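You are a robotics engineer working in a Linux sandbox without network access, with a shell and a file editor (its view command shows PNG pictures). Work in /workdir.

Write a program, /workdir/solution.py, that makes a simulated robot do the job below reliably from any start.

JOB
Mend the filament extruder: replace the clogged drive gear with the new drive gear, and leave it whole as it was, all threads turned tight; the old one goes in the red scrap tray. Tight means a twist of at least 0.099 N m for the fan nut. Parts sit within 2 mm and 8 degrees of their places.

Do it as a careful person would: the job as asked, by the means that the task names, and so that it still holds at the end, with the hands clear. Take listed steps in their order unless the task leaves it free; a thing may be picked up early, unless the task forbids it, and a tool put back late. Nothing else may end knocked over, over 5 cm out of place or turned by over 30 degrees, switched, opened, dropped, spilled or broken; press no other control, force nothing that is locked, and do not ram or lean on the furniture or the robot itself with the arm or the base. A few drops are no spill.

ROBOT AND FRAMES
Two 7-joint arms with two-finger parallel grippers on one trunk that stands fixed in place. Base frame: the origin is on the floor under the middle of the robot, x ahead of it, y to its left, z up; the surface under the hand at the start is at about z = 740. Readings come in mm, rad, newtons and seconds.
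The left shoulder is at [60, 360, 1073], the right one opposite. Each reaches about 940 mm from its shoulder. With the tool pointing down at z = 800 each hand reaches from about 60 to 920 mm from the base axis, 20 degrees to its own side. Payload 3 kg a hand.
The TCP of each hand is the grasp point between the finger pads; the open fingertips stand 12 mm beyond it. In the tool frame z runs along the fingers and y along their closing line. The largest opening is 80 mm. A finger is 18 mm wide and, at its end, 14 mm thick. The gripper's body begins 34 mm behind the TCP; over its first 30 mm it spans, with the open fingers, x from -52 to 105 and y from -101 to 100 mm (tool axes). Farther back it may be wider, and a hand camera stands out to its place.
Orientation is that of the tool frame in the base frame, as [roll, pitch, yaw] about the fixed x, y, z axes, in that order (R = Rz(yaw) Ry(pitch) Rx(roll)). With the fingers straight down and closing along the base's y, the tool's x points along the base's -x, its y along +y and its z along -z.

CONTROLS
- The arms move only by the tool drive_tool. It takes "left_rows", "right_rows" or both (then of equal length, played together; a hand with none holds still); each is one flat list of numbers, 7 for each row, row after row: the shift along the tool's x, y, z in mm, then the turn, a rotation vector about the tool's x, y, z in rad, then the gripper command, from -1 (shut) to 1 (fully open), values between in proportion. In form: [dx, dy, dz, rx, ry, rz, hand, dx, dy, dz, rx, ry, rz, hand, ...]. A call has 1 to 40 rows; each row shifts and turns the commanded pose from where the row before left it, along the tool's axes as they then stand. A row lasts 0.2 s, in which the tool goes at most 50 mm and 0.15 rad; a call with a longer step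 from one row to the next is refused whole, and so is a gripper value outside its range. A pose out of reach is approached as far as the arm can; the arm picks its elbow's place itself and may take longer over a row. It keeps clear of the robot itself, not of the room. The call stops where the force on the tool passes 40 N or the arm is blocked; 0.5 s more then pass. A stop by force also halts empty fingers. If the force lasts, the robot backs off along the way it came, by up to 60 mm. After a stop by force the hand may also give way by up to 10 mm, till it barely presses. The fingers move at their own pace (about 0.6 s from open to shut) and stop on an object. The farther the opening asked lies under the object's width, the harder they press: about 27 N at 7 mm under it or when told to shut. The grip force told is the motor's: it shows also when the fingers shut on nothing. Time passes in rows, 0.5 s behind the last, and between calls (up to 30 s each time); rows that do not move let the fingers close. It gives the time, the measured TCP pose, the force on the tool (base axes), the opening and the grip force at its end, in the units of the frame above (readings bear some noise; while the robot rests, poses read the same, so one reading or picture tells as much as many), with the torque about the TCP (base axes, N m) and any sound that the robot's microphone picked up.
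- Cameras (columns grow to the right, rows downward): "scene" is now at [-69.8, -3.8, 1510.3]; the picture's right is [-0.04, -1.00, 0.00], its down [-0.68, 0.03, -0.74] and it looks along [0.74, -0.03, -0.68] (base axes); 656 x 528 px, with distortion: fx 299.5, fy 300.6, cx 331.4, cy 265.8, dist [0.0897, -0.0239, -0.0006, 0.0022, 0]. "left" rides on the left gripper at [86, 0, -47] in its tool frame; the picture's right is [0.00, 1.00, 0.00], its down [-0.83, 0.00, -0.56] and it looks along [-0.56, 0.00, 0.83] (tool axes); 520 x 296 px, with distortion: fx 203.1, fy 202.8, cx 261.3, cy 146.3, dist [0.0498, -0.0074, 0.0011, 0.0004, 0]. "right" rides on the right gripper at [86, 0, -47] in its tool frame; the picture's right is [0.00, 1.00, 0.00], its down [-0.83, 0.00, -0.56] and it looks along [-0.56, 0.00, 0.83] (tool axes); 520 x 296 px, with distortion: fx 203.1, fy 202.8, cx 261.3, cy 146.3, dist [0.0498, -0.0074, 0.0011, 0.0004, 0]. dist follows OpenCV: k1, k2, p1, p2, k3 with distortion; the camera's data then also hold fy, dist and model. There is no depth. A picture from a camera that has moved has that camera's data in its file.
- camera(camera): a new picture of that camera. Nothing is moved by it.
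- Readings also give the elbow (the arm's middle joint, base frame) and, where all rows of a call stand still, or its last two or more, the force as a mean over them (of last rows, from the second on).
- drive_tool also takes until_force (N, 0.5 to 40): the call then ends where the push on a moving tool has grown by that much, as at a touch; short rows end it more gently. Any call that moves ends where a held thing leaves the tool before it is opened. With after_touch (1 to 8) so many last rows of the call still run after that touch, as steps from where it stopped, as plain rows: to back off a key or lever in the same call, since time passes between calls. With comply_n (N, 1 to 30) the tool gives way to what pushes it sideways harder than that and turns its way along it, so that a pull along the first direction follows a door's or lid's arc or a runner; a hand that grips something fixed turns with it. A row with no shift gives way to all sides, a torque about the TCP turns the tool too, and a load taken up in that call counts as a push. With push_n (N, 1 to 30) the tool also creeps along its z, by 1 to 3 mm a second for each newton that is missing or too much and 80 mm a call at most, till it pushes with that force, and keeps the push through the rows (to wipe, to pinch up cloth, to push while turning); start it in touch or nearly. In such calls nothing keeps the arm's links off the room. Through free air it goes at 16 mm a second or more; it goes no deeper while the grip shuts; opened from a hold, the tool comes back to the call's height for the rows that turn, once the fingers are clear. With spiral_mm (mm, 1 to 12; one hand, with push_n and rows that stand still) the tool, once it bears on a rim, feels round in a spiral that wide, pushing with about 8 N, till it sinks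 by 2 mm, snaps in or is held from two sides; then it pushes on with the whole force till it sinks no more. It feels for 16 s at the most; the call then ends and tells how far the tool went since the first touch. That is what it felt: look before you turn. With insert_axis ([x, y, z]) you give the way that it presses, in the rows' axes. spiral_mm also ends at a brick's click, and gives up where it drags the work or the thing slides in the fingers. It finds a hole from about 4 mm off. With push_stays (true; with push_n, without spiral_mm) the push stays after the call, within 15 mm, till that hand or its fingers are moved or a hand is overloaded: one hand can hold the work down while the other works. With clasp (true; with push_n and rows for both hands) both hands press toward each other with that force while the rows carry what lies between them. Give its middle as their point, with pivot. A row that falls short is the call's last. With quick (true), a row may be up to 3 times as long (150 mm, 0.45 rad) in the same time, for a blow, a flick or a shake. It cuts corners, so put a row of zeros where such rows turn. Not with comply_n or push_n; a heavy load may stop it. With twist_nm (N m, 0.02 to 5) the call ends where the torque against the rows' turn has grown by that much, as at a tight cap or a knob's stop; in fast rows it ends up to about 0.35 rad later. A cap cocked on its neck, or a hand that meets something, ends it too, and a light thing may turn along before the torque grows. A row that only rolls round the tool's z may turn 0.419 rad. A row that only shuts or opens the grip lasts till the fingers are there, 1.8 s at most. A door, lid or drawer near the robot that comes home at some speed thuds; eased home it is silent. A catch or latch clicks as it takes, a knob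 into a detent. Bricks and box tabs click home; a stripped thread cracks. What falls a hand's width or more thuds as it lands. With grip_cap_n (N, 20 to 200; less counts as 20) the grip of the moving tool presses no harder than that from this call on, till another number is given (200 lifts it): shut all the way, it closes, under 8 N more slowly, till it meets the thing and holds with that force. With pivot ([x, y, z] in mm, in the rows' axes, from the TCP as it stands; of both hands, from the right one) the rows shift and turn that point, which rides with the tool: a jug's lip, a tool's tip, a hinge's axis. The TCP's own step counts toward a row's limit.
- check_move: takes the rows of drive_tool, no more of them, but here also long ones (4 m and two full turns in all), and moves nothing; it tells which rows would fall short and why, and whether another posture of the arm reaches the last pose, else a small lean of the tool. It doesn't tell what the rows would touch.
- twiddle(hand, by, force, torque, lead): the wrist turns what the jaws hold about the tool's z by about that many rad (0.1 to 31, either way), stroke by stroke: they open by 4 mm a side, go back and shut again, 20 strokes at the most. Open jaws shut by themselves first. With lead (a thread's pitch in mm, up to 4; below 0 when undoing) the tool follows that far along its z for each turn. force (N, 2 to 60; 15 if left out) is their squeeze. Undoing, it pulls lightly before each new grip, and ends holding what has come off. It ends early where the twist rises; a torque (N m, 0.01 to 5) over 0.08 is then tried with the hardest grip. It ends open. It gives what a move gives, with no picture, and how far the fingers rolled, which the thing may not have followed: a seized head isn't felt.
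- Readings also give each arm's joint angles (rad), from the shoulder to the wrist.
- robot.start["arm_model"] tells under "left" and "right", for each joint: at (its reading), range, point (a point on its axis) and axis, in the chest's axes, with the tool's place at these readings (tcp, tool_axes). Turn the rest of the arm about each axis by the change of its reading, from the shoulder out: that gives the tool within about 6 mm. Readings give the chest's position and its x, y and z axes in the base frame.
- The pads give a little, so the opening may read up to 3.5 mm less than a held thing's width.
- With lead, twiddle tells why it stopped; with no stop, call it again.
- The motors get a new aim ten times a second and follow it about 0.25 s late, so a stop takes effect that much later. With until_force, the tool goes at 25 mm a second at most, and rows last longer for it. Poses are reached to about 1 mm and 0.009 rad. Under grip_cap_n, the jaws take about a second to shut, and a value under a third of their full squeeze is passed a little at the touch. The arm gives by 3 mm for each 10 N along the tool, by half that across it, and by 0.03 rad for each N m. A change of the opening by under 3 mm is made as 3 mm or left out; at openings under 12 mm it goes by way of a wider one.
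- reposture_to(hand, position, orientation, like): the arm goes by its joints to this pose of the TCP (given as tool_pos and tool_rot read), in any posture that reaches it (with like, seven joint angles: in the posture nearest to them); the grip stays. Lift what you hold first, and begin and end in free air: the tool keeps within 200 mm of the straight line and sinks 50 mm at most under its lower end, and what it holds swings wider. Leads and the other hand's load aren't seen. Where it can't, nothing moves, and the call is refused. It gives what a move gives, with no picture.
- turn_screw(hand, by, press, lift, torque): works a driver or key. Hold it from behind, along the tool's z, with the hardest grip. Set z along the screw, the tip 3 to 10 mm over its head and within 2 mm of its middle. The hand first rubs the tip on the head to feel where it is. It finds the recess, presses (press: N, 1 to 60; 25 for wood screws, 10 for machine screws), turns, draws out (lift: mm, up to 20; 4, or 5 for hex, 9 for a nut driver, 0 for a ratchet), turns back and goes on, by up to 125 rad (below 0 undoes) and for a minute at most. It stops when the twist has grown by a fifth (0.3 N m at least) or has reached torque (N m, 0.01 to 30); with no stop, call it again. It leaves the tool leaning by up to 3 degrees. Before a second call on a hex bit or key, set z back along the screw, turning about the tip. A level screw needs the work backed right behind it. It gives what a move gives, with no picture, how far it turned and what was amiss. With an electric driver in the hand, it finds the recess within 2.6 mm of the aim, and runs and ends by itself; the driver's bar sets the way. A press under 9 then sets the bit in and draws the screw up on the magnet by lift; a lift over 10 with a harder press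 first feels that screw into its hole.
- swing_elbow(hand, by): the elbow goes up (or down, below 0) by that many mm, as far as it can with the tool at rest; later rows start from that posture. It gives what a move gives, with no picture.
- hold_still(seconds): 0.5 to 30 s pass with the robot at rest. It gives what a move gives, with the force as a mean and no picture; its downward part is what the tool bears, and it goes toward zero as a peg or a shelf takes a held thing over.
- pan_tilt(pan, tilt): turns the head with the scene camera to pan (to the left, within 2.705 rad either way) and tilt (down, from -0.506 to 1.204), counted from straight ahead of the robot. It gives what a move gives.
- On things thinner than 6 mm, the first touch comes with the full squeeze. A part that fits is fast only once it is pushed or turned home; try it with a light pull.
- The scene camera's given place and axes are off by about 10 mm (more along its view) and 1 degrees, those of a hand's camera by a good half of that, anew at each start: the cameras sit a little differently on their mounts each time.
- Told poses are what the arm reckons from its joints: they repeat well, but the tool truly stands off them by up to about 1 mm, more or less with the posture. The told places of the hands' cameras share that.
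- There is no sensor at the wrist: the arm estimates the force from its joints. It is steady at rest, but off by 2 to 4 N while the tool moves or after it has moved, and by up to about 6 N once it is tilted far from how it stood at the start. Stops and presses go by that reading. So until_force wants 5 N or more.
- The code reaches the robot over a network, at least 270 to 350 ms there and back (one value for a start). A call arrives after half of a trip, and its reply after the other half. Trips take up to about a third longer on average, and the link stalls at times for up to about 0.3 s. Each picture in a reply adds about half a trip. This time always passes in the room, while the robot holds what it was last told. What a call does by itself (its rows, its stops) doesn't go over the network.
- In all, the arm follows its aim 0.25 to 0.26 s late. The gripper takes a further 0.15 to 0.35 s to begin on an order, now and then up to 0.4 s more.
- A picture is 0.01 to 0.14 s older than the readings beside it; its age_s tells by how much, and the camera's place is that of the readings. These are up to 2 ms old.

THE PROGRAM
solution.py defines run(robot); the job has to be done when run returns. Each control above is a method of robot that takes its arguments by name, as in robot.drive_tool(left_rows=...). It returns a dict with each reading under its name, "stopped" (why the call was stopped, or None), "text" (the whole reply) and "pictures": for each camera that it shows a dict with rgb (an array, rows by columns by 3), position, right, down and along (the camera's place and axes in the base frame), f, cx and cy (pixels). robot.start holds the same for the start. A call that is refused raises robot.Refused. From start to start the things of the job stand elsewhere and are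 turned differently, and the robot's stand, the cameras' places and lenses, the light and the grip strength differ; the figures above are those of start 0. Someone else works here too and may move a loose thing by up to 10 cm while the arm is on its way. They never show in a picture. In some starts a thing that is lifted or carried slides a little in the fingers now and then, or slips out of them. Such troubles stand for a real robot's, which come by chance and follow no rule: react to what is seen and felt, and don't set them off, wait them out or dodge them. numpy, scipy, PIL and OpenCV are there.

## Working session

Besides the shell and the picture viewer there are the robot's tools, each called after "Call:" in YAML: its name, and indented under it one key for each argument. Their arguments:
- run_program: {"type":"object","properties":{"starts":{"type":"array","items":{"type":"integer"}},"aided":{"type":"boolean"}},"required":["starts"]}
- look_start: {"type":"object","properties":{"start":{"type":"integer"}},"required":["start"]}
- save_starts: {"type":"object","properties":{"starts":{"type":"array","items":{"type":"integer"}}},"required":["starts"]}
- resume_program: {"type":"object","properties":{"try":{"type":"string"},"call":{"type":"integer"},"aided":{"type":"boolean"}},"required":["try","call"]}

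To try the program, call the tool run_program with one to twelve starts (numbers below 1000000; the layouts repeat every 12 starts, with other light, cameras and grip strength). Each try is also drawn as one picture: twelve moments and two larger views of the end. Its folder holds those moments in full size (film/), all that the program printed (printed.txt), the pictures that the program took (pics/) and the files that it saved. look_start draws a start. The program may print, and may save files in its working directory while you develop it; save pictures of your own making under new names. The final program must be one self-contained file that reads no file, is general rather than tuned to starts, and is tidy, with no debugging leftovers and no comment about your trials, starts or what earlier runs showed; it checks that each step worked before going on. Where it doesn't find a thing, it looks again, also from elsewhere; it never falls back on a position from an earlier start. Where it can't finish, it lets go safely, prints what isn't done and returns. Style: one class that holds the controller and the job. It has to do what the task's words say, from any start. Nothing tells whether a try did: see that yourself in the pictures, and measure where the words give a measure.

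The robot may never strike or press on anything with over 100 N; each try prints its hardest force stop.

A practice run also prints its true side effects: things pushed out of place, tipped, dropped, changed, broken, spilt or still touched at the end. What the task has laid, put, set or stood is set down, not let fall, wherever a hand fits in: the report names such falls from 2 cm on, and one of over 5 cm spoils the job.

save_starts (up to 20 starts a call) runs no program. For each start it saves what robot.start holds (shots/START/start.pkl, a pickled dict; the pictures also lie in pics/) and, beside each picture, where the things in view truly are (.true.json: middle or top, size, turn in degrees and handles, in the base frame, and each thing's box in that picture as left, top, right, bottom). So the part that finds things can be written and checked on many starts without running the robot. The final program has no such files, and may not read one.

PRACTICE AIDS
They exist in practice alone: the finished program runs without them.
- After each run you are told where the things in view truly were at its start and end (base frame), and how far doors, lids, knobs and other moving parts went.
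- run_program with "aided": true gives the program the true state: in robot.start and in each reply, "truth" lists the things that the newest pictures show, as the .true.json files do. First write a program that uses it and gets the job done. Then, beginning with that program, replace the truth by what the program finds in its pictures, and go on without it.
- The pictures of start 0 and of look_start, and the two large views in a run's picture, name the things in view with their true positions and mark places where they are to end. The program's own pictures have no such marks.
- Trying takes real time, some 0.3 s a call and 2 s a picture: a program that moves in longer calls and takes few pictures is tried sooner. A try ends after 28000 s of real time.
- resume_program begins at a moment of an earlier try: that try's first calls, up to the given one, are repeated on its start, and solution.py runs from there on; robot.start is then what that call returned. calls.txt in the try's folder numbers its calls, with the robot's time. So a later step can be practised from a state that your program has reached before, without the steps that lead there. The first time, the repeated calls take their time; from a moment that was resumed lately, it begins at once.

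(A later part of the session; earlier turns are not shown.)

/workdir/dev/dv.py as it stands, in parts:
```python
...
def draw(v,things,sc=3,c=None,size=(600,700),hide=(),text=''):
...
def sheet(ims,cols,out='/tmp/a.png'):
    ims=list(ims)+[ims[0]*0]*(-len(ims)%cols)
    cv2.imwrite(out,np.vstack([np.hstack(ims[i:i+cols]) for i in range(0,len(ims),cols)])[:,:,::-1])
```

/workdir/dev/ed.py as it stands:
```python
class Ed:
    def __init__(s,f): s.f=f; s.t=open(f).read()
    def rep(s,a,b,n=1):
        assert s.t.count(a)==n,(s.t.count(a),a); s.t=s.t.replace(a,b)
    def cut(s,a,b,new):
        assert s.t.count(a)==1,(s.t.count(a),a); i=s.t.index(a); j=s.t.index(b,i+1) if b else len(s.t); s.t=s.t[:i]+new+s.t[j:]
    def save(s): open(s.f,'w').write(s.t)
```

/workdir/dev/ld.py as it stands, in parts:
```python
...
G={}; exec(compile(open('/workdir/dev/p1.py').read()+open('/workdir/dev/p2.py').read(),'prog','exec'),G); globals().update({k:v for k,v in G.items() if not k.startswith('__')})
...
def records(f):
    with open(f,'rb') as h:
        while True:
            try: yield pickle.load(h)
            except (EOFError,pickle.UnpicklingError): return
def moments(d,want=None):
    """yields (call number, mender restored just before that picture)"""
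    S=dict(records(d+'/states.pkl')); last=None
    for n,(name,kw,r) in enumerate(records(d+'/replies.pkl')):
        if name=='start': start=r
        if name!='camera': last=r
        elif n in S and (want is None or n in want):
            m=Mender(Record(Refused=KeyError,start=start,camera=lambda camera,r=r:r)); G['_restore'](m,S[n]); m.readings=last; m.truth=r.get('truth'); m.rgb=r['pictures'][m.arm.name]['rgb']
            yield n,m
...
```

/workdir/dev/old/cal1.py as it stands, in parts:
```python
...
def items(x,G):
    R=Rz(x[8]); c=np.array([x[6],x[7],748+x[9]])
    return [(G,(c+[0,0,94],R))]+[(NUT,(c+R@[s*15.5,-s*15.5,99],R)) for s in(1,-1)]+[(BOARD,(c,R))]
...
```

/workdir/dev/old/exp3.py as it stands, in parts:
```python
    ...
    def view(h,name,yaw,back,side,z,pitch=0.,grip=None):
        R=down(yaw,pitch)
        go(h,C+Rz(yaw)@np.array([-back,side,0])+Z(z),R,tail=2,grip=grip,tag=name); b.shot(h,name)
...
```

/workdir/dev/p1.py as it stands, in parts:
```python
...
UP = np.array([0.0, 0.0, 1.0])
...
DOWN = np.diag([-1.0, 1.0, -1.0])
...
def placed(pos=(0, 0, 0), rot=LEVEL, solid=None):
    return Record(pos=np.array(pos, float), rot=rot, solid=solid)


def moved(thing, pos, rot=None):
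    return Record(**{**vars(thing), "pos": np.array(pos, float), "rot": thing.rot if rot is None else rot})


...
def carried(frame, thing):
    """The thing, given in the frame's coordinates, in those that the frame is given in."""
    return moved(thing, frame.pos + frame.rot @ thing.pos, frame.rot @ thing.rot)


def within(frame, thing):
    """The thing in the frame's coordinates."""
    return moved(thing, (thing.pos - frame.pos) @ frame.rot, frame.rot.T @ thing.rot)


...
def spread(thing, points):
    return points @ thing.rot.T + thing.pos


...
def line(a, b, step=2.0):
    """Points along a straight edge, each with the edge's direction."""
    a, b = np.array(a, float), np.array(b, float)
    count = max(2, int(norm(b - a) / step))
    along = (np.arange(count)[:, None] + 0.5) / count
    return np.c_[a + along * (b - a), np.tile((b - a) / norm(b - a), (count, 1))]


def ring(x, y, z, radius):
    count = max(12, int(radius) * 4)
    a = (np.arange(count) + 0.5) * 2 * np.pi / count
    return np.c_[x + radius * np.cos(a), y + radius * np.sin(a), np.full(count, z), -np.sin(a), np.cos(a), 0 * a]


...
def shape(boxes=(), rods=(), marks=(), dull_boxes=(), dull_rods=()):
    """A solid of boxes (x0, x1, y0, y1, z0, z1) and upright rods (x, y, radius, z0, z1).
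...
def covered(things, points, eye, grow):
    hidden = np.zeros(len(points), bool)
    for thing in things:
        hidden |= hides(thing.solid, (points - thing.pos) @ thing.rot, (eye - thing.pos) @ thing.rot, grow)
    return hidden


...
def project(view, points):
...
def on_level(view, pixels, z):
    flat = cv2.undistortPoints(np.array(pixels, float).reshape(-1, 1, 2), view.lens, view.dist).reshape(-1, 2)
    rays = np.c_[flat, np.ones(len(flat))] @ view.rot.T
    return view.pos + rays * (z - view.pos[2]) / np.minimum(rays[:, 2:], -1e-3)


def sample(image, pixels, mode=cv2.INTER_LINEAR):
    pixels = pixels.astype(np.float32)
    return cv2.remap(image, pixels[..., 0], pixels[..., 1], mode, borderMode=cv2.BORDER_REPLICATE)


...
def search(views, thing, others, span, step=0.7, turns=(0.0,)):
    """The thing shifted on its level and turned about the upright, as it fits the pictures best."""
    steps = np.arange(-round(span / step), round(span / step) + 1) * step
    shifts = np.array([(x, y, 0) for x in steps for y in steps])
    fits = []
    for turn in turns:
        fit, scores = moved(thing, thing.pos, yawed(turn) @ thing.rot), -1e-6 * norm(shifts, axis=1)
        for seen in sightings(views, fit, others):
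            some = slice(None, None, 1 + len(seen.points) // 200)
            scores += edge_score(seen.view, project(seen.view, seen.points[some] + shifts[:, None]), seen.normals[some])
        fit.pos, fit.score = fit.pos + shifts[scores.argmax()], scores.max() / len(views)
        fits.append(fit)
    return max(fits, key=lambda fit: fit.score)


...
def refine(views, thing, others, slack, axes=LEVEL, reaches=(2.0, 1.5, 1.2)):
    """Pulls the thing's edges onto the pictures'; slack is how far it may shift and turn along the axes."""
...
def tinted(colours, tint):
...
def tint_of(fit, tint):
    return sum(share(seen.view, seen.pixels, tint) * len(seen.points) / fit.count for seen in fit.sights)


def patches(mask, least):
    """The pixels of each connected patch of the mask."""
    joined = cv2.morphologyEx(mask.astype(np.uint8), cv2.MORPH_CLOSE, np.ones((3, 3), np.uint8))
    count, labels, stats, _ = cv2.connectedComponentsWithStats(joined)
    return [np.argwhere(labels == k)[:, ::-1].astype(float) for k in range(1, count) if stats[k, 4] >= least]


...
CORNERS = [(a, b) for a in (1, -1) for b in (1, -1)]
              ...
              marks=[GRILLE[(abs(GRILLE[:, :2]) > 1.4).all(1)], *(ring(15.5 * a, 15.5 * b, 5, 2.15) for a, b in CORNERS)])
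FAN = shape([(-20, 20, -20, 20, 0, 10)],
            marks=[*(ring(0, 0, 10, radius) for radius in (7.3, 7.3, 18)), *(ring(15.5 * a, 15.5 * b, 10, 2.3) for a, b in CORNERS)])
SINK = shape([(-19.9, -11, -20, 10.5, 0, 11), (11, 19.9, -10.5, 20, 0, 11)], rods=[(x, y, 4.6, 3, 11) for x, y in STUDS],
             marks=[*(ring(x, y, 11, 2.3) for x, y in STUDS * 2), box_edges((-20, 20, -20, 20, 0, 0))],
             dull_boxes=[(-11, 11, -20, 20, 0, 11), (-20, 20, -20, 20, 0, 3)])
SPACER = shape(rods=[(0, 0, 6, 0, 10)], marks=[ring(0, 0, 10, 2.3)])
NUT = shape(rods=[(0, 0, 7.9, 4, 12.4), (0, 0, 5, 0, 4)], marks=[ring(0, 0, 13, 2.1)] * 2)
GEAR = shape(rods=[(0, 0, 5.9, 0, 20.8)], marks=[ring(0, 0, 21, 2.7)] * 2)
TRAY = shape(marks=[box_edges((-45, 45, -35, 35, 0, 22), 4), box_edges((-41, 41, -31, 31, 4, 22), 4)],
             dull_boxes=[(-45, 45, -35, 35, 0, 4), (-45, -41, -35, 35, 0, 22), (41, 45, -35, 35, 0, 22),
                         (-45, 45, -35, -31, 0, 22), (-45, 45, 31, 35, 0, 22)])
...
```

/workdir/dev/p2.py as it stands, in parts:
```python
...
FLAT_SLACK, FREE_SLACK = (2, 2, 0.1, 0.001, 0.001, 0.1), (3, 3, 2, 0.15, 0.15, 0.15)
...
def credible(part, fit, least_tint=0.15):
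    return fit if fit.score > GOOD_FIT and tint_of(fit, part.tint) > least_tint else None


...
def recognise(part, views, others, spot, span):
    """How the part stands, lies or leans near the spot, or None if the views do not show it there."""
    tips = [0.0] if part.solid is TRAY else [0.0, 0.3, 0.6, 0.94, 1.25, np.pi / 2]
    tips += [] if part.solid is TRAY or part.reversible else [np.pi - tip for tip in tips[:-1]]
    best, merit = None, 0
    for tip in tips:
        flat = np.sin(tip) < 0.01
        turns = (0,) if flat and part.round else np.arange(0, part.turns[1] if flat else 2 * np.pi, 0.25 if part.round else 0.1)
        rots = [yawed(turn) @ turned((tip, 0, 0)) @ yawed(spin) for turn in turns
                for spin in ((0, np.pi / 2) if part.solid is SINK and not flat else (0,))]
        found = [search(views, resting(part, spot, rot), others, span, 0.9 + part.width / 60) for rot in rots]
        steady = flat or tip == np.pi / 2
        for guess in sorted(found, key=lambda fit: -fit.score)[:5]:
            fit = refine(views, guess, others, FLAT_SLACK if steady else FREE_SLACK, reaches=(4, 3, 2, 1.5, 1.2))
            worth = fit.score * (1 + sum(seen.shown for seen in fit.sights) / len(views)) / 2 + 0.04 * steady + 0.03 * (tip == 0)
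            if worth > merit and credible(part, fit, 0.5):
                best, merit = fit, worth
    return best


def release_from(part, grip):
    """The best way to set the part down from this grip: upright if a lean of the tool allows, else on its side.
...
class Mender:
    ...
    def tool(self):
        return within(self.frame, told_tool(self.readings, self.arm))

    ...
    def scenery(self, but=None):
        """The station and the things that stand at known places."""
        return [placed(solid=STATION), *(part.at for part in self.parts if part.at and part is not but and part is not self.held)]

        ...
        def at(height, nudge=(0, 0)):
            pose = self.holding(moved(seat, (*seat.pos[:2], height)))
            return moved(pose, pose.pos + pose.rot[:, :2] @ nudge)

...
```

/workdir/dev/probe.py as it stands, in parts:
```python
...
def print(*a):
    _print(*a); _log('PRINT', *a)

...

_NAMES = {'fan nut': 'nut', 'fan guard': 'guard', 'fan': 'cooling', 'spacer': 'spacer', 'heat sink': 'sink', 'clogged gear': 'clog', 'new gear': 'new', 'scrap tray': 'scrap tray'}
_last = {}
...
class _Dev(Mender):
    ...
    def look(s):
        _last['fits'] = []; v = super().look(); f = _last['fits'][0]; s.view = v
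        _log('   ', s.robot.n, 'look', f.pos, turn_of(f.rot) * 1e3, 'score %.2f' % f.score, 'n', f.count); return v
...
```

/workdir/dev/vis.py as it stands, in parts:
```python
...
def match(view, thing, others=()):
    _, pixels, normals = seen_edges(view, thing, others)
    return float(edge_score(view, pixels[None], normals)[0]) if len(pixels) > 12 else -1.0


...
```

Call:
resume_program:
  try: "015_start20"
  call: 239
  aided: true

```text
start 20: the program ran to its end; ended at 953 s after 209 calls; force stops 0; side effects: none; picture: runs/017_start20/film.png
truly, at the start (base frame, mm): new drive gear middle [659.0, 100.0, 758.0], turned -73.0 degrees; heat sink middle [715.0, 30.0, 816.0], turned -90.0 degrees; nylon spacer middle [730.0, 14.0, 827.0], turned -90.0 degrees; nylon spacer middle [699.0, 45.0, 827.0], turned -90.0 degrees; cooling fan middle [715.0, 30.0, 837.0], turned -90.0 degrees; fan guard middle [715.0, 30.0, 844.0], turned -90.0 degrees; fan nut middle [730.0, 14.0, 853.0], turned -90.0 degrees; fan nut middle [699.0, 45.0, 853.0], turned -90.0 degrees; red scrap tray top [794.0, -92.0, 752.0], turned 70.0 degrees; extruder motor middle [690.0, 19.0, 801.0], turned -90.0 degrees
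truly, at the end (base frame, mm): new drive gear middle [632.0, 120.0, 758.0], turned -57.0 degrees; heat sink middle [634.0, 250.0, 753.0], turned -90.0 degrees; nylon spacer middle [753.0, 209.0, 753.0], turned -90.0 degrees; nylon spacer middle [634.0, 178.0, 753.0], turned -90.0 degrees; cooling fan middle [694.0, 199.0, 753.0], turned -180.0 degrees; fan guard middle [754.0, 149.0, 750.0], turned -90.0 degrees; fan nut middle [664.0, 149.0, 754.0], turned -146.0 degrees; fan nut middle [733.0, 249.0, 754.0], turned 25.0 degrees; clogged drive gear middle [793.0, -92.0, 762.0], turned -65.0 degrees; red scrap tray top [793.0, -93.0, 752.0], turned 70.0 degrees; extruder motor middle [689.0, 18.0, 801.0], turned -90.0 degrees; teal kit board middle [754.0, 29.0, 762.0], turned -90.0 degrees; scrap tray middle [793.0, -93.0, 759.0], turned 70.0 degrees; red patch lead middle [851.0, 477.0, 742.0]; band t-shirt middle [1026.0, 150.0, 775.0], its own corners (two of the hem, then the upper outer ends) [[945.0, 154.0, 742.0], [1021.0, 173.0, 741.0], [1042.0, 51.0, 741.0], [965.0, 223.0, 743.0]], the middle of its top edge [1118.0, 97.0, 742.0], 17% lying open; blue patch lead middle [944.0, 477.0, 742.0]
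```

```bash
cd /workdir/runs; grep -E "JOB|FAKE|PRINT|ODD|EXAM|recog|other|SIGHT|sight|hold|SLID|GONE|>>" 017_start20/log.txt | cut -c1-230 | head -90
```

```text
JOB _fake fan nut
FAKE fan nut [-0.  0. -1.]
ODD fan nut left axis [-0.  0. -1.] stance [-6.18 92.87 16.24 -2.36 -0.3   0.3 ] lean -0.42 bite [ 0. -0. 11.] cost 2.36 drop 0.7 release axis z -0.24
    sight fan nut pos [-16.19  85.06  12.4 ] axis [-0. -0. -1.] yaw -0.00 score 0.31 n 80 tint 0.92 TRUE d [ 7.7  4.6 -0.4] yaw 103.0 tilt 0 z [748.0, 761.0]
    SLID fan nut d [-0.    0.02 -0.24] score 0.16 n 55 TRUE shift [ 8.2 -0.2 -2.9] tilt 76
ODDREL fan nut stance [ 23.4  228.44  17.64   1.18  -0.84   0.35] joints [-0.07  1.15  0.03  1.12  0.77  1.43  0.78]
    EXAMINE fan nut [ 20.75 221.81   0.  ] call 19 cpu 5
    recog fan nut pos [ 17.54 215.26   7.86] axis [ 0.4   0.92 -0.  ] yaw 2.73 score 0.43 n 167 tint 0.94 TRUE d [ 1.1 -0.8 -0.2] yaw -24.0 tilt 90 z [745.0, 767.0]
      other fan nut pos [ 19.88 219.28   1.56] axis [-0.03  0.27  0.96] yaw -3.03 score 0.38 n 154 tint 0.95 TRUE d [ 1.4 -0.9  0.1] yaw -24.0 tilt 90 z [745.0, 767.0]
      other fan nut pos [ 22.95 218.69   2.79] axis [-0.56  0.36  0.74] yaw -2.08 score 0.38 n 152 tint 0.91 TRUE d [ 1.7 -0.8  0.2] yaw -24.0 tilt 90 z [745.0, 767.0]
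JOB _fake fan nut
FAKE fan nut [-0.4  -0.92 -0.  ]
ODD fan nut left axis [-0.4  -0.92 -0.  ] stance [ 19.68 220.18  19.53   1.16   0.38  -0.17] lean -0.42 bite [ 4.  0. 11.] cost 0.56 drop 5.8 release axis z 0.97
    sight fan nut pos [ 23.31 230.08   7.85] axis [-0.33 -0.94 -0.  ] yaw -0.33 score 0.46 n 74 tint 0.98 TRUE d [-0.  -4.1 -0.1] yaw -24.0 tilt 90 z [745.0, 767.0]
    hold fan nut d [-0.   -0.03  0.22] score 0.58 n 58 TRUE shift [ 3.4 -0.4 -0.4] tilt 166
ODDREL fan nut stance [ 24.26 230.2   16.52   1.18  -0.84   0.34] joints [-0.07  1.15  0.02  1.12  0.79  1.43  0.76]
    EXAMINE fan nut [ 20.01 220.93   0.  ] call 37 cpu 5
    recog fan nut pos [ 20.81 221.86  12.43] axis [ 0. -0. -1.] yaw 0.00 score 0.46 n 169 tint 0.95 TRUE d [ 0.2 -0.8 -0.7] yaw 9.0 tilt 180 z [748.0, 761.0]
      other fan nut pos [ 18.76 224.48  -0.66] axis [ 0.16 -0.2   0.97] yaw 0.28 score 0.46 n 159 tint 0.91 TRUE d [ 1.3 -2.2  0.2] yaw 9.0 tilt 180 z [748.0, 761.0]
      other fan nut pos [ 17.79 222.58  12.46] axis [ 0.41 -0.15 -0.9 ] yaw 1.25 score 0.46 n 171 tint 0.96 TRUE d [ 0.6 -0.6 -1.3] yaw 9.0 tilt 180 z [748.0, 761.0]
JOB _right fan nut
ODD fan nut left axis [ 0. -0. -1.] stance [ 17.64 225.03  16.28  -0.79  -0.3   -0.3 ] lean -0.42 bite [ 0. -0. 11.] cost 2.36 drop 0.7 release axis z -0.24
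    sight fan nut pos [ 20.77 221.42  12.44] axis [-0. -0. -1.] yaw 0.00 score 0.46 n 79 tint 0.99 TRUE d [ 0.2 -0.6 -0.5] yaw 9.0 tilt 180 z [748.0, 761.0]
    hold fan nut d [ 0.    0.03 -0.33] score 0.39 n 55 TRUE shift [ 0.2 -0.3  0.1] tilt 104
ODDREL fan nut stance [ 23.28 227.26  16.28   1.18  -0.84   0.35] joints [-0.16  1.17  0.17  1.12  0.64  1.39  0.82]
    EXAMINE fan nut [ 19.4  221.75   0.  ] call 55 cpu 5
    recog fan nut pos [ 22.45 227.65   7.89] axis [-0.43 -0.9   0.  ] yaw -0.44 score 0.40 n 164 tint 0.95 TRUE d [ 0.3 -0.8 -0.2] yaw 154.0 tilt 90 z [745.0, 767.0]
      other fan nut pos [ 25.53 217.73   5.1 ] axis [-0.84  0.41  0.36] yaw -2.03 score 0.40 n 162 tint 0.90 TRUE d [-0.2  0.9  0.4] yaw 154.0 tilt 90 z [745.0, 767.0]
      other fan nut pos [ 25.35 217.84   4.51] axis [-0.8   0.37  0.47] yaw -2.01 score 0.38 n 157 tint 0.90 TRUE d [-0.3  1.   0.3] yaw 154.0 tilt 90 z [745.0, 767.0]
ODD fan nut left axis [-0.43 -0.9   0.  ] stance [ 16.96 216.02  16.65  -2.01   0.59  -0.28] lean 0.65 bite [-0.  0. 11.] cost 0.66 drop 4.5 release axis z 0.91
    sight fan nut pos [ 22.47 227.49   7.89] axis [-0.41 -0.91 -0.  ] yaw -0.42 score 0.39 n 81 tint 0.96 TRUE d [ 0.3 -0.8 -0.2] yaw 154.0 tilt 90 z [745.0, 767.0]
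    hold fan nut d [0.   0.01 0.46] score 0.41 n 55 TRUE shift [ 0.5 -0.2  0.1] tilt 24
ODDREL fan nut stance [ 17.57 214.48  22.16   1.18   0.45  -0.19] joints [ 0.7   0.92 -0.52  1.69 -0.15  0.59  1.67]
    EXAMINE fan nut [ 18.93 215.8    0.  ] call 73 cpu 5
    recog fan nut pos [ 18.33 216.72   0.03] axis [-0.  0.  1.] yaw 0.00 score 0.62 n 150 tint 0.90 TRUE d [ 0.7 -0.7 -0.8] yaw 25.0 tilt 0 z [748.0, 761.0]
      other fan nut pos [ 18.26 217.22  16.46] axis [ 0.02 -0.07 -1.  ] yaw -0.03 score 0.42 n 167 tint 0.96 TRUE d [ 0.6 -0.7 -4.9] yaw 25.0 tilt 0 z [748.0, 761.0]
      other fan nut pos [ 18.35 217.16  16.45] axis [ 0.01 -0.06 -1.  ] yaw -0.00 score 0.42 n 167 tint 0.96 TRUE d [ 0.6 -0.7 -4.9] yaw 25.0 tilt 0 z [748.0, 761.0]
    sight fan nut pos [ 18.43 216.97   0.04] axis [0. 0. 1.] yaw 0.00 score 0.60 n 81 tint 0.94 TRUE d [ 0.9 -0.6 -0.2] yaw 25.0 tilt 0 z [748.0, 761.0]
    sight fan nut pos [ 18.51 216.09   0.05] axis [-0.  0.  1.] yaw 0.00 score 0.46 n 85 tint 0.96 TRUE d [ 0.4 -0.9 -0.5] yaw 25.0 tilt 0 z [748.0, 761.0]
    hold fan nut d [ 0.    0.02 -0.06] score 0.52 n 58 TRUE shift [-0.9  0.8  0.3] tilt 1
    sight fan nut pos [ 19.82 219.48   0.01] axis [0. 0. 1.] yaw 0.00 score 0.59 n 81 tint 0.93 TRUE d [ 0.4 -0.3 -0.5] yaw 25.0 tilt 0 z [748.0, 761.0]
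JOB _fake new gear
FAKE new gear [ 0. -0. -1.]
ODD new gear left axis [ 0. -0. -1.] stance [-62.24  72.49  16.99  -0.39  -0.16  -0.39] lean -0.42 bite [-4.  0.  9.] cost 2.33 drop 0.0 release axis z -0.24
    sight new gear pos [-55.49  70.16  20.8 ] axis [ 0.  0. -1.] yaw -0.09 score 0.53 n 55 tint 0.94 TRUE d [ 0.8 -1.3 -0.5] yaw -73.0 tilt 0 z [748.0, 769.0]
    hold new gear d [-0.    0.01  0.01] score 0.49 n 18 TRUE shift [0.  1.  0.2] tilt 76
ODDREL new gear stance [ -84.34 -111.22   17.84   -2.75    0.35   -0.84] joints [ 1.25  1.05 -0.58  1.59 -0.85  0.54 -1.03]
    EXAMINE new gear [ -84.64 -108.44    0.  ] call 105 cpu 4
    recog new gear pos [ -91.91 -113.74    5.83] axis [ 0.93  0.36 -0.  ] yaw 1.94 score 0.43 n 135 tint 1.00 TRUE d [1.  0.1 0.1] yaw 112.0 tilt 90 z [746.0, 763.0]
      other new gear pos [ -72.04 -106.02    5.89] axis [-0.94 -0.35  0.  ] yaw -1.21 score 0.42 n 135 tint 1.00 TRUE d [ 0.5 -0.1  0.1] yaw 112.0 tilt 90 z [746.0, 763.0]
      other new gear pos [ -91.99 -112.67   10.92] axis [ 0.92  0.33 -0.22] yaw 1.92 score 0.40 n 102 tint 0.97 TRUE d [ 1.2 -0.6 -2.6] yaw 112.0 tilt 90 z [746.0, 763.0]
JOB _fake new gear
FAKE new gear [-0.93 -0.36 -0.  ]
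ODD new gear left axis [-0.93 -0.36 -0.  ] stance [ -86.39 -111.59   15.87    0.37    0.15   -0.39] lean -0.42 bite [ 0.  0. 11.] cost 0.33 drop 0.0 release axis z 0.97
    sight new gear pos [ -68.09 -102.23    5.84] axis [-0.92 -0.39  0.  ] yaw -1.17 score 0.37 n 79 tint 0.90 TRUE d [-2.7 -2.5  0.9] yaw 112.0 tilt 90 z [746.0, 763.0]
    hold new gear d [ 0.   -0.09 -0.24] score 0.47 n 46 TRUE shift [ 2.9  0.9 -1.6] tilt 14
ODDREL new gear stance [-87.85  93.41  18.44  -3.53  -0.34  -0.84] joints [-0.51  0.96  0.81  2.06 -2.85  0.56 -0.95]
    EXAMINE new gear [-80.59  90.13   0.  ] call 123 cpu 4
    recog new gear pos [-81.67  90.85  -0.01] axis [ 0. -0.  1.] yaw 0.00 score 0.48 n 157 tint 0.90 TRUE d [ 1.  -0.8 -0.6] yaw -57.0 tilt 0 z [748.0, 769.0]
      other new gear pos [-81.8   90.92  20.81] axis [ 0.  0. -1.] yaw 0.00 score 0.49 n 109 tint 0.93 TRUE d [ 1.1 -0.9 -0.6] yaw -57.0 tilt 0 z [748.0, 769.0]
      other new gear pos [-81.94  91.13  20.82] axis [ 0.06 -0.06 -1.  ] yaw 0.75 score 0.45 n 110 tint 0.95 TRUE d [ 0.7 -0.5 -0.7] yaw -57.0 tilt 0 z [748.0, 769.0]
JOB _fake fan
FAKE fan [-0.  0. -1.]
ODD fan left axis [-0.  0. -1.] stance [-23.82 170.2   17.52  -3.14  -0.    -0.85] lean 0.85 bite [-7.  0. 11.] cost 2.62 drop 11.7 release axis z -0.09
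    sight fan pos [-21.13 170.08  10.  ] axis [-0.  0. -1.] yaw 0.01 score 0.41 n 103 tint 0.97 TRUE d [ 1.4 -0.2 -0.3] yaw -90.0 tilt 0 z [748.0, 758.0]
    hold fan d [0.01 0.06 0.91] score 0.70 n 36 TRUE shift [ 1.  -0.2  1. ] tilt 85
ODDREL fan stance [-24.57 157.9   37.9    1.18   0.58  -0.24] joints [ 0.97  0.91 -0.65  1.78 -0.21  0.65  1.86]
    EXAMINE fan [ -7.29 165.23   0.  ] call 141 cpu 16
    recog fan pos [-19.32 172.68  20.03] axis [-0.39 -0.92  0.  ] yaw -0.40 score 0.54 n 428 tint 0.96 TRUE d [ 0.1 -1.2 -0.2] yaw 157.0 tilt 90 z [748.0, 788.0]
      other fan pos [-23.25 163.47  20.04] axis [ 0.39  0.92 -0.  ] yaw 2.74 score 0.46 n 428 tint 0.98 TRUE d [ 0.1 -1.1 -0.2] yaw 157.0 tilt 90 z [748.0, 788.0]
      other fan pos [-23.25 163.47  20.04] axis [ 0.39  0.92 -0.  ] yaw 2.74 score 0.46 n 428 tint 0.98 TRUE d [ 0.1 -1.1 -0.2] yaw 157.0 tilt 90 z [748.0, 788.0]
JOB _fake fan
FAKE fan [0.39 0.92 0.  ]
ODD fan left axis [0.39 0.92 0.  ] stance [-18.89 173.69  23.85  -1.97  -0.39   0.16] lean -0.42 bite [-4.  0.  6.] cost 0.34 drop 0.1 release axis z 0.97
    sight fan pos [-23.09 163.04  19.96] axis [0.39 0.92 0.  ] yaw 2.74 score 0.43 n 279 tint 0.89 TRUE d [ 0.4 -0.5 -0.1] yaw 157.0 tilt 90 z [748.0, 788.0]
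    hold fan d [-0.03 -0.2  -0.15] score 0.41 n 159 TRUE shift [-0.5  0.5 -0.5] tilt 167
ODDREL fan stance [-81.62 -91.83  17.08  -2.35   0.64  -0.64] joints [ 0.95  1.05 -0.18  1.36 -0.91  1.05 -0.9 ]
    EXAMINE fan [-81.42 -91.11   0.  ] call 159 cpu 16
    recog fan pos [-80.33 -90.69  10.  ] axis [-0. -0. -1.] yaw 0.80 score 0.50 n 252 tint 0.99 TRUE d [ 0.7 -0.5 -0.3] yaw 136.0 tilt 180 z [748.0, 758.0]
      other fan pos [-80.86 -91.06   0.25] axis [ 0. -0.  1.] yaw 0.80 score 0.45 n 604 tint 0.99 TRUE d [ 1.2 -0.1 -0.6] yaw 136.0 tilt 180 z [748.0, 758.0]
      other fan pos [-80.88 -91.08   0.25] axis [ 0. -0.  1.] yaw 0.80 score 0.45 n 604 tint 0.99 TRUE d [ 1.2 -0.1 -0.6] yaw 136.0 tilt 180 z [748.0, 758.0]
JOB _right fan
ODD fan left axis [-0. -0. -1.] stance [ -90.58 -101.16   17.52   -2.35    0.61   -0.59] lean 0.85 bite [ 0.26  0.   19.26] cost 2.19 drop 0.8 release axis z -0.09
    sight fan pos [-81.22 -91.23  10.01] axis [-0. -0. -1.] yaw 0.80 score 0.40 n 76 tint 0.99 TRUE d [ 1.  -0.5  0.3] yaw 136.0 tilt 180 z [748.0, 758.0]
    hold fan d [-0.03  0.11 -0.36] score 0.79 n 57 TRUE shift [ 0.3 -0.7  0.4] tilt 95
ODDREL fan stance [-23.66 160.78  37.89   1.18   0.58  -0.25] joints [ 1.01  0.94 -0.7   1.79 -0.14  0.64  1.81]
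    EXAMINE fan [ -5.56 167.23   0.  ] call 177 cpu 17
    recog fan pos [-22.63 164.81  20.05] axis [0.39 0.92 0.  ] yaw 2.74 score 0.56 n 428 tint 0.98 TRUE d [ 0.6 -0.3 -0.3] yaw -23.0 tilt 90 z [748.0, 788.0]
      other fan pos [-18.72 174.06  20.04] axis [-0.39 -0.92 -0.  ] yaw -0.40 score 0.45 n 428 tint 0.96 TRUE d [ 0.6 -0.4 -0.3] yaw -23.0 tilt 90 z [748.0, 788.0]
      other fan pos [-18.72 174.06  20.04] axis [-0.39 -0.92 -0.  ] yaw -0.40 score 0.45 n 428 tint 0.96 TRUE d [ 0.6 -0.4 -0.3] yaw -23.0 tilt 90 z [748.0, 788.0]
```

```bash
cd /workdir/dev; sed -i 's/\*hide\])\[1\]/*hide]).pixels/' dv.py; cat > crop.py <<'E'
from ld import *
def crops(d,items,sc=7,size=(330,300),cols=4):
    """items: (call, point in station frame)"""
    M=dict(moments(d,[n for n,_ in items])); ims=[]
    for n,c in items:
        m=M[n]; v=m.look(); v.rgb=m.rgb; ims.append(draw(v,[],sc if len(c)==3 else c[3],c[:3],size,text=str(n)))
    return ims
if __name__=='__main__':
    if os.path.exists('/tmp/a.png'): os.remove('/tmp/a.png')
    sheet(crops(sys.argv[1],eval(sys.argv[2])),4)
E
python crop.py ../runs/017_start20 "[(17,(20,221,8)),(19,(20,221,8)),(35,(21,222,6)),(37,(21,222,6)),(103,(-82,-110,6)),(105,(-82,-110,6)),(121,(-82,91,10)),(123,(-82,91,10)),(157,(-80,-91,8,3.3)),(159,(-80,-91,8,3.3)),(71,(18,217,6)),(73,(18,217,6))]"
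```

```text
(no output)
```

View /tmp/a.png

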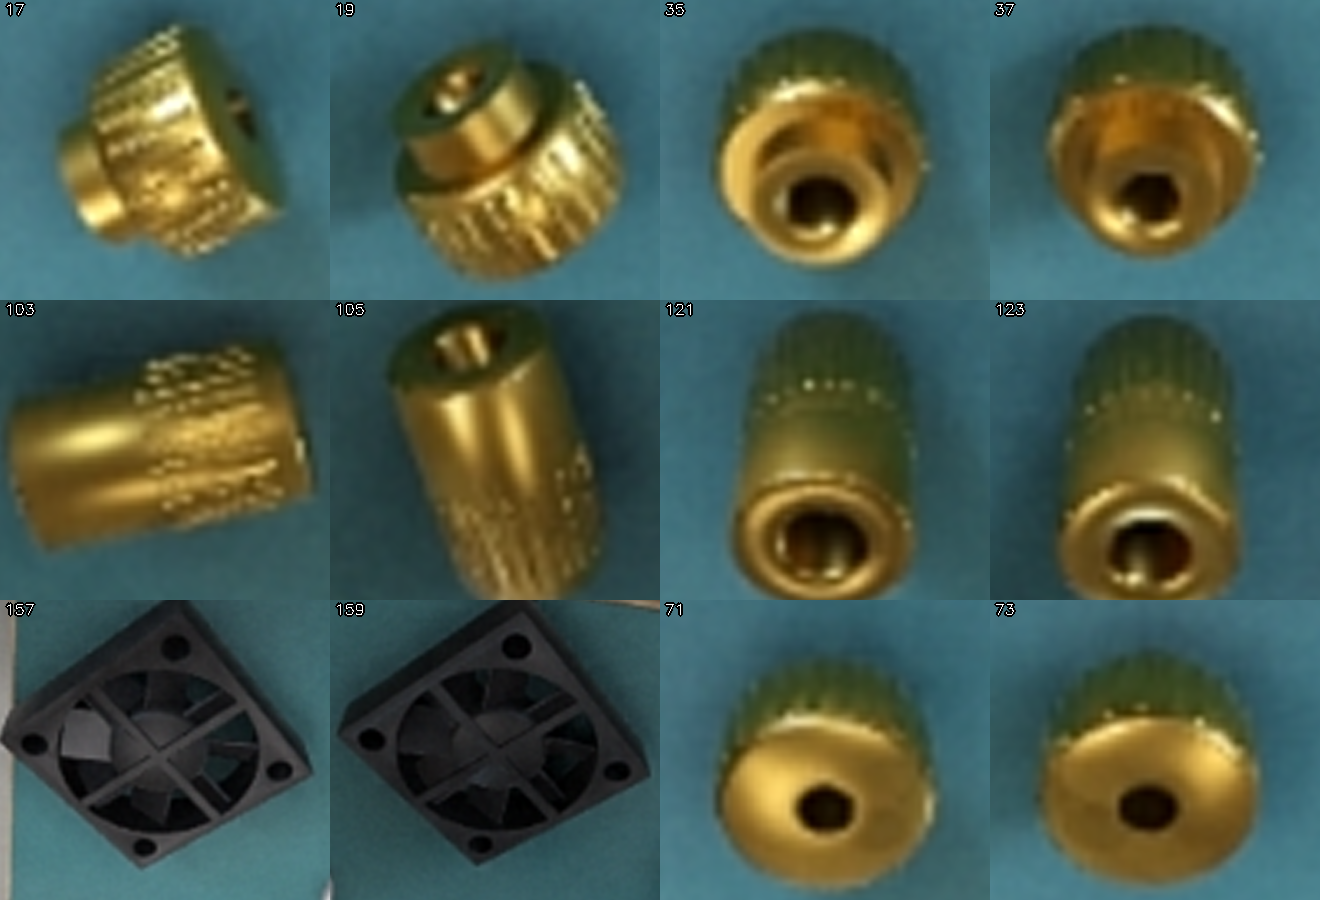

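```bash
cd /workdir/dev; cat > /tmp/e5.py <<'E'
import sys; sys.path.insert(0,'/workdir/dev')
from ed import Ed
e=Ed('p1.py')
e.cut('FAN = shape(','SINK = shape(','''FAN = shape([(-20, 20, -20, 20, 0, 10)],
            marks=[*(ring(0, 0, z, radius) for z, radius in ((10, 7.3), (10, 7.3), (10, 18), (0, 18))),
                   *(ring(15.5 * a, 15.5 * b, z, 2.3) for a, b in CORNERS for z in (0, 10)),
                   *(line((2 * a, 1.1 * b, 0), (17 * a, 1.1 * b, 0)) for a, b in CORNERS),
                   *(line((1.1 * a, 2 * b, 0), (1.1 * a, 17 * b, 0)) for a, b in CORNERS)])
''')
e.rep('marks=[ring(0, 0, 10, 2.3)])','marks=[ring(0, 0, z, 2.3) for z in (0, 10)])')
e.rep('marks=[ring(0, 0, 13, 2.1)] * 2)','marks=[ring(0, 0, 13, 2.1), ring(0, 0, 0, 2.2)] * 2)')
e.rep('marks=[ring(0, 0, 21, 2.7)] * 2)','marks=[ring(0, 0, z, 2.7) for z in (0, 21)] * 2)')
e.rep('''def patches(mask, least):''','''def roughness(fit, z0, z1):
    """How fine-grained the side of a round thing looks between these heights."""
    radius, total = fit.solid.rods[0][2], 0
    skin = spread(fit, np.vstack([ring(0, 0, z, radius)[:, :3] for z in np.arange(z0, z1, 0.5)]))
    outward = (skin - fit.pos) @ fit.rot[:, :2] @ fit.rot[:, :2].T / radius
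    for seen in fit.sights:
        toward = seen.view.pos - skin
        facing = skin[(outward * toward).sum(1) > 0.5 * norm(toward, axis=1)]
        if len(facing):
            grain = abs(cv2.Laplacian(np.log(seen.view.image[..., 0] + 20), -1))
            total += sample(grain, project(seen.view, facing)[None]).mean()
    return total


def patches(mask, least):''')
e.save()
e=Ed('p2.py')
e.rep("tips += [] if part.solid is TRAY or part.reversible else [np.pi - tip for tip in tips[:-1]]","tips += [] if part.solid in (TRAY, SPACER, GEAR) else [np.pi - tip for tip in tips[:-1]]")
e.rep('''                best, merit = fit, worth
    return best''','''                best, merit = fit, worth
    # The gear's outline is the same from both ends, but its teeth are on the lower half.
    if best and part.solid is GEAR and best.rot[2, 2] < 0.7 and roughness(best, 12.5, 18.5) > roughness(best, 2.5, 8.5):
        best = moved(best, spread(best, UP * part.height), best.rot @ DOWN)
    return best''')
e.save()
E
python /tmp/e5.py; sed -i 's/part.solid in (TRAY, SPACER, GEAR)/any(part.solid is each for each in (TRAY, SPACER, GEAR))/' p2.py
cat > rec.py <<'E'
from ld import *
import re,time
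np.set_printoptions(precision=2,suppress=True,linewidth=200)
NAMES={'fan nut':'nut','fan guard':'guard','fan':'cooling','spacer':'spacer','heat sink':'sink','clogged gear':'clog','new gear':'new','scrap tray':'scrap tray'}
def cases(d):
    for l in open(d+'/log.txt'):
        k=re.match(r'\s+EXAMINE (.*) \[(.*)\] call (\d+)',l)
        if k: yield k[1],np.array(k[2].split(),float),int(k[3])
def test(d,only=None,calls=None):
    C=[c for c in cases(d) if (not only or c[0] in only) and (not calls or c[2] in calls)]; cams=sorted(dict(records(d+'/states.pkl')))
    pairs={n:cams[cams.index(n)-1] for _,_,n in C}; M=dict(moments(d,[*pairs,*pairs.values()]))
    for name,spot,n in C:
        m=M[n]; part=next(p for p in m.parts if p.name==name and not p.at); views=[M[pairs[n]].look(),m.look()]
        fits=[]; G['refine']=lambda *a,**k: (fits.append(refine(*a,**k)),fits[-1])[1]; t=time.time()
        r=recognise(part,views,m.scenery(),spot,8+part.width/4 if spot[2]<30 else 22); G['refine']=refine
        T=[x for x in m.truth or [] if NAMES[name] in x['name'] and 'centre' in x]; c=carried(m.frame,placed(spot)).pos
        T=T and min(T,key=lambda x:norm(x['centre']-c))
        s='%s %d %s TRUE tilt %s off %.0f | '%(d[-11:],n,name,T and T.get('tilt'),norm((T['centre']-c)[:2]) if T else -1)
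        if r:
            s+='tilt %.0f axis %s sc %.2f tint %.2f d %s'%(np.degrees(np.arccos(r.rot[2,2].clip(-1,1))),r.rot[:2,2],r.score,tint_of(r,part.tint),T and (T['centre']-carried(m.frame,placed(spread(r,UP*part.height/2))).pos).round(0))
            if part.solid is GEAR: s+=' rough %.3f %.3f'%(roughness(r,2.5,8.5),roughness(r,12.5,18.5))
            fits=[f for f in fits if (abs if part.solid is GEAR or part.reversible else float)(f.rot[:,2]@r.rot[:,2])<0.9]
        for f in sorted(fits,key=lambda f:-f.score)[:2]: s+=' | %.0f: %.2f t%.2f'%(np.degrees(np.arccos(f.rot[2,2].clip(-1,1))),f.score,tint_of(f,part.tint))
        print(s,flush=True)
if __name__=='__main__':
    for d in sys.argv[1].split(','): test('../runs/'+d,sys.argv[2].split(',') if len(sys.argv)>2 else None)
E
python rec.py 017_start20
```

```text
017_start20 19 fan nut TRUE tilt 90 off 2 | tilt 90 axis [0.4  0.92] sc 0.40 tint 0.94 d [ 1. -1. -0.] | 42: 0.38 t0.91 | 16: 0.38 t0.95
017_start20 37 fan nut TRUE tilt 180 off 1 | tilt 180 axis [ 0. -0.] sc 0.50 tint 0.94 d [ 0. -1. -1.] | 15: 0.46 t0.91 | 0: 0.40 t0.88
017_start20 55 fan nut TRUE tilt 90 off 1 | tilt 90 axis [-0.45 -0.89] sc 0.38 tint 0.95 d [ 0. -1. -0.] | 69: 0.39 t0.90 | 72: 0.37 t0.90
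017_start20 73 fan nut TRUE tilt 0 off 0 | tilt 0 axis [-0.  0.] sc 0.62 tint 0.90 d [ 1. -1. -1.] | 33: 0.42 t0.85 | 165: 0.41 t0.94
017_start20 105 new gear TRUE tilt 90 off 4 | tilt 90 axis [-0.94 -0.34] sc 0.42 tint 0.99 d [ 1. -0.  0.] rough 0.234 0.206 | 52: 0.31 t0.94 | 51: 0.30 t0.93
017_start20 123 new gear TRUE tilt 0 off 0 | tilt 0 axis [ 0. -0.] sc 0.48 tint 0.90 d [ 1. -1. -1.] rough 0.110 0.053 | 34: 0.37 t0.87 | 27: 0.34 t0.89
017_start20 141 fan TRUE tilt 90 off 14 | tilt 90 axis [-0.39 -0.92] sc 0.45 tint 0.97 d [ 0. -1. -0.] | 90: 0.38 t0.97 | 90: 0.38 t0.97
017_start20 159 fan TRUE tilt 180 off 2 | tilt 180 axis [-0.  0.] sc 0.49 tint 1.00 d [ 1. -0. -1.] | 0: 0.45 t0.99 | 0: 0.45 t0.99
017_start20 177 fan TRUE tilt 90 off 15 | tilt 90 axis [0.39 0.92] sc 0.46 tint 0.97 d [ 1. -0. -0.] | 90: 0.40 t0.97 | 90: 0.40 t0.97
017_start20 195 fan TRUE tilt 0 off 1 | tilt 0 axis [ 0. -0.] sc 0.58 tint 0.99 d [ 0. -0. -1.] | 180: 0.42 t0.99 | 180: 0.42 t0.99
```

```bash
cd /workdir/dev; cat > /tmp/t5.py <<'E'
import sys; sys.path.insert(0,'/workdir/dev')
from ld import *
np.set_printoptions(precision=3,suppress=True,linewidth=200)
def skin(v,fit):
    eye=within(fit,v).pos; a=np.arctan2(eye[1],eye[0])+np.linspace(-1,1,25); z=np.arange(1,20.1,.5)
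    P=np.stack(np.broadcast_arrays(5.9*np.cos(a)[:,None],5.9*np.sin(a)[:,None],z[None]),-1)
    return z,project(v,spread(fit,P))
def meas(v,fit):
    z,px=skin(v,fit); L=np.log(v.image[...,0]+20); lap=abs(sample(cv2.Laplacian(L,-1),px)); S=sample(L,px,cv2.INTER_CUBIC)
    dz=abs(S[:,4:]+S[:,:-4]-2*S[:,2:-2]); zz=z[2:-2]
    lo,hi=(z>3)&(z<10),(z>12.5)&(z<18.5); l2,h2=(zz>3)&(zz<10),(zz>12.5)&(zz<18.5)
    return np.array([lap[:,lo].mean()/lap[:,hi].mean(),np.median(lap[:,lo])/np.median(lap[:,hi]),dz[:,l2].mean()/dz[:,h2].mean(),np.median(dz[:,l2])/np.median(dz[:,h2])])
M=dict(moments('../runs/017_start20',[103,105,107,121,123])); V={n:m.look() for n,m in M.items()}; m=M[105]
f=recognise(m.new_gear,[V[103],V[105]],m.scenery(),np.array([-84.6,-108.4,0]),11)
for n in (103,105,107): print(n,meas(V[n],refine([V[n]],f,[],FLAT_SLACK)))
import glob
for d in sorted(glob.glob('../runs/015*')):
    for n,m in moments(d,range(19,260)):
        g=m.new_gear
        if g.at and m.held is not g and not g.seated and m.arm.calibrated and norm(m.tool().pos-g.at.pos)<110:
            v=m.look()
            if g.at:
                f=refine([v],g.at,m.scenery(g),FLAT_SLACK)
                if f.score>.3 and f.sights[0].shown>.9: print(d[-7:],n,'%.0f'%norm(v.pos-f.pos),meas(v,f)); break
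E
python /tmp/t5.py
```

```text
103 [1.954 2.383 3.34  3.155]
105 [0.905 0.997 2.164 1.771]
107 [0.454 0.407 0.316 0.236]
start20 141 156 [1.241 1.53  2.137 2.247]
start21 237 133 [2.052 1.704 1.258 1.436]
start23 229 141 [1.35  1.089 0.964 0.919]
start24 211 134 [1.512 1.468 1.753 1.766]
start25 79 106 [1.413 1.418 1.933 1.617]
start28 215 142 [1.495 1.471 1.682 1.589]
start29 248 139 [1.507 1.42  0.944 1.114]
```

```bash
cd /workdir/dev; cat > /tmp/e6.py <<'E'
import sys; sys.path.insert(0,'/workdir/dev')
from ed import Ed
e=Ed('p1.py')
e.cut('def roughness(','def patches(','''def overlap(fit, tint, others):
    """How well the thing's silhouette and the tinted area round it agree, from 0 to 1."""
    both = either = 1
    for seen in fit.sights:
        view, low, high = seen.view, seen.pixels.min(0) - 6, seen.pixels.max(0) + 6
        pixels = np.mgrid[low[0]:high[0], low[1]:high[1]].reshape(2, -1).T[::1 + int(np.prod(high - low) // 20000)]
        ground = on_level(view, pixels, -20)
        free = ~covered([*others, *view.blinds], ground, view.pos, 1)
        inside, marked = covered([fit], ground, view.pos, 0), tinted(sample(view.image, pixels[None])[0], tint)
        both, either = both + (free & inside & marked).sum(), either + (free & (inside | marked)).sum()
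    return both / either


def roughness(fit, z0, z1):
    """How speckled the side of a round thing looks between these heights."""
    radius, total = fit.solid.rods[0][2], 0
    for seen in fit.sights:
        eye = within(fit, seen.view).pos
        angles = np.arctan2(eye[1], eye[0]) + np.linspace(-1, 1, 25)
        skin = np.array([[(radius * np.cos(a), radius * np.sin(a), z) for a in angles] for z in np.arange(z0, z1 + 0.1)])
        light = sample(np.log(seen.view.image[..., 0] + 20), project(seen.view, spread(fit, skin)), cv2.INTER_CUBIC)
        total += abs(np.diff(light, 2, axis=0)).mean()
    return total


''')
e.save()
e=Ed('p2.py')
e.rep('''            worth = fit.score * (1 + sum(seen.shown for seen in fit.sights) / len(views)) / 2 + 0.04 * steady + 0.03 * (tip == 0)
            if worth > merit and credible(part, fit, 0.5):
                best, merit = fit, worth''','''            fit.worth = (fit.score * (1 + sum(seen.shown for seen in fit.sights) / len(views)) / 2
                         + 0.7 * overlap(fit, part.tint, others) + 0.04 * steady + 0.015 * (tip == 0))
            if credible(part, fit, 0.5):
                fits.append(fit)
    best = max(fits, key=lambda fit: fit.worth, default=None)''')
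e.rep("    best, merit = None, 0\n","    fits = []\n")
e.rep("best.rot[2, 2] < 0.7 and roughness(best, 12.5, 18.5) > roughness(best, 2.5, 8.5):","roughness(best, 12, 19) > (1 + 0.8 * abs(best.rot[2, 2])) * roughness(best, 2, 9):")
e.rep("any(part.solid is each for each in (TRAY, SPACER, GEAR))","part.solid is TRAY or part.solid is GEAR or part.reversible")
e.save()
e=Ed('rec.py')
e.rep("sc %.2f tint %.2f d %s'%(np.degrees(np.arccos(r.rot[2,2].clip(-1,1))),r.rot[:2,2],r.score,","w %.2f sc %.2f tint %.2f d %s'%(np.degrees(np.arccos(r.rot[2,2].clip(-1,1))),r.rot[:2,2],r.worth,r.score,")
e.rep("roughness(r,2.5,8.5),roughness(r,12.5,18.5)","roughness(r,2,9),roughness(r,12,19)")
e.rep("key=lambda f:-f.score)[:2]: s+=' | %.0f: %.2f t%.2f'%(np.degrees(np.arccos(f.rot[2,2].clip(-1,1))),f.score,","key=lambda f:-f.worth)[:2]: s+=' | %.0f: w%.2f s%.2f t%.2f'%(np.degrees(np.arccos(f.rot[2,2].clip(-1,1))),f.worth,f.score,")
e.save()
E
python /tmp/e6.py; python rec.py 017_start20
```

```text
017_start20 19 fan nut TRUE tilt 90 off 2 | tilt 90 axis [0.4  0.92] w 1.02 sc 0.40 tint 0.94 d [ 1. -1. -0.] | 0: w0.95 s0.37 t0.93 | 16: w0.91 s0.38 t0.95
017_start20 37 fan nut TRUE tilt 180 off 1 | tilt 180 axis [ 0. -0.] w 1.10 sc 0.50 tint 0.94 d [ 0. -1. -1.] | 0: w1.00 s0.40 t0.88 | 15: w0.99 s0.46 t0.91
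017_start20 55 fan nut TRUE tilt 90 off 1 | tilt 90 axis [-0.45 -0.89] w 0.99 sc 0.38 tint 0.95 d [ 0. -1. -0.] | 69: w0.92 s0.39 t0.90 | 72: w0.91 s0.37 t0.90
017_start20 73 fan nut TRUE tilt 0 off 0 | tilt 0 axis [-0.  0.] w 1.25 sc 0.62 tint 0.90 d [ 1. -1. -1.] | 50: w0.98 s0.41 t0.95 | 49: w0.97 s0.40 t0.96
017_start20 105 new gear TRUE tilt 90 off 4 | tilt 90 axis [-0.94 -0.34] w 1.09 sc 0.42 tint 0.99 d [ 1. -0.  0.] rough 0.153 0.059 | 64: w0.87 s0.29 t0.97 | 52: w0.87 s0.31 t0.94
017_start20 123 new gear TRUE tilt 0 off 0 | tilt 0 axis [ 0. -0.] w 1.07 sc 0.48 tint 0.90 d [ 1. -1. -1.] rough 0.060 0.046 | 27: w0.76 s0.34 t0.89 | 34: w0.76 s0.37 t0.87
017_start20 141 fan TRUE tilt 90 off 14 | tilt 90 axis [-0.39 -0.92] w 1.13 sc 0.45 tint 0.97 d [ 0. -1. -0.] | 90: w1.06 s0.38 t0.97 | 90: w1.06 s0.38 t0.97
017_start20 159 fan TRUE tilt 180 off 2 | tilt 180 axis [-0.  0.] w 1.10 sc 0.49 tint 1.00 d [ 1. -0. -1.] | 0: w1.08 s0.45 t0.99 | 0: w1.07 s0.45 t0.99
017_start20 177 fan TRUE tilt 90 off 15 | tilt 90 axis [0.39 0.92] w 1.13 sc 0.46 tint 0.97 d [ 1. -0. -0.] | 90: w1.07 s0.40 t0.97 | 90: w1.07 s0.40 t0.97
017_start20 195 fan TRUE tilt 0 off 1 | tilt 0 axis [ 0. -0.] w 1.20 sc 0.58 tint 0.99 d [ 0. -0. -1.] | 180: w1.03 s0.42 t0.99 | 180: w1.03 s0.42 t0.99
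```

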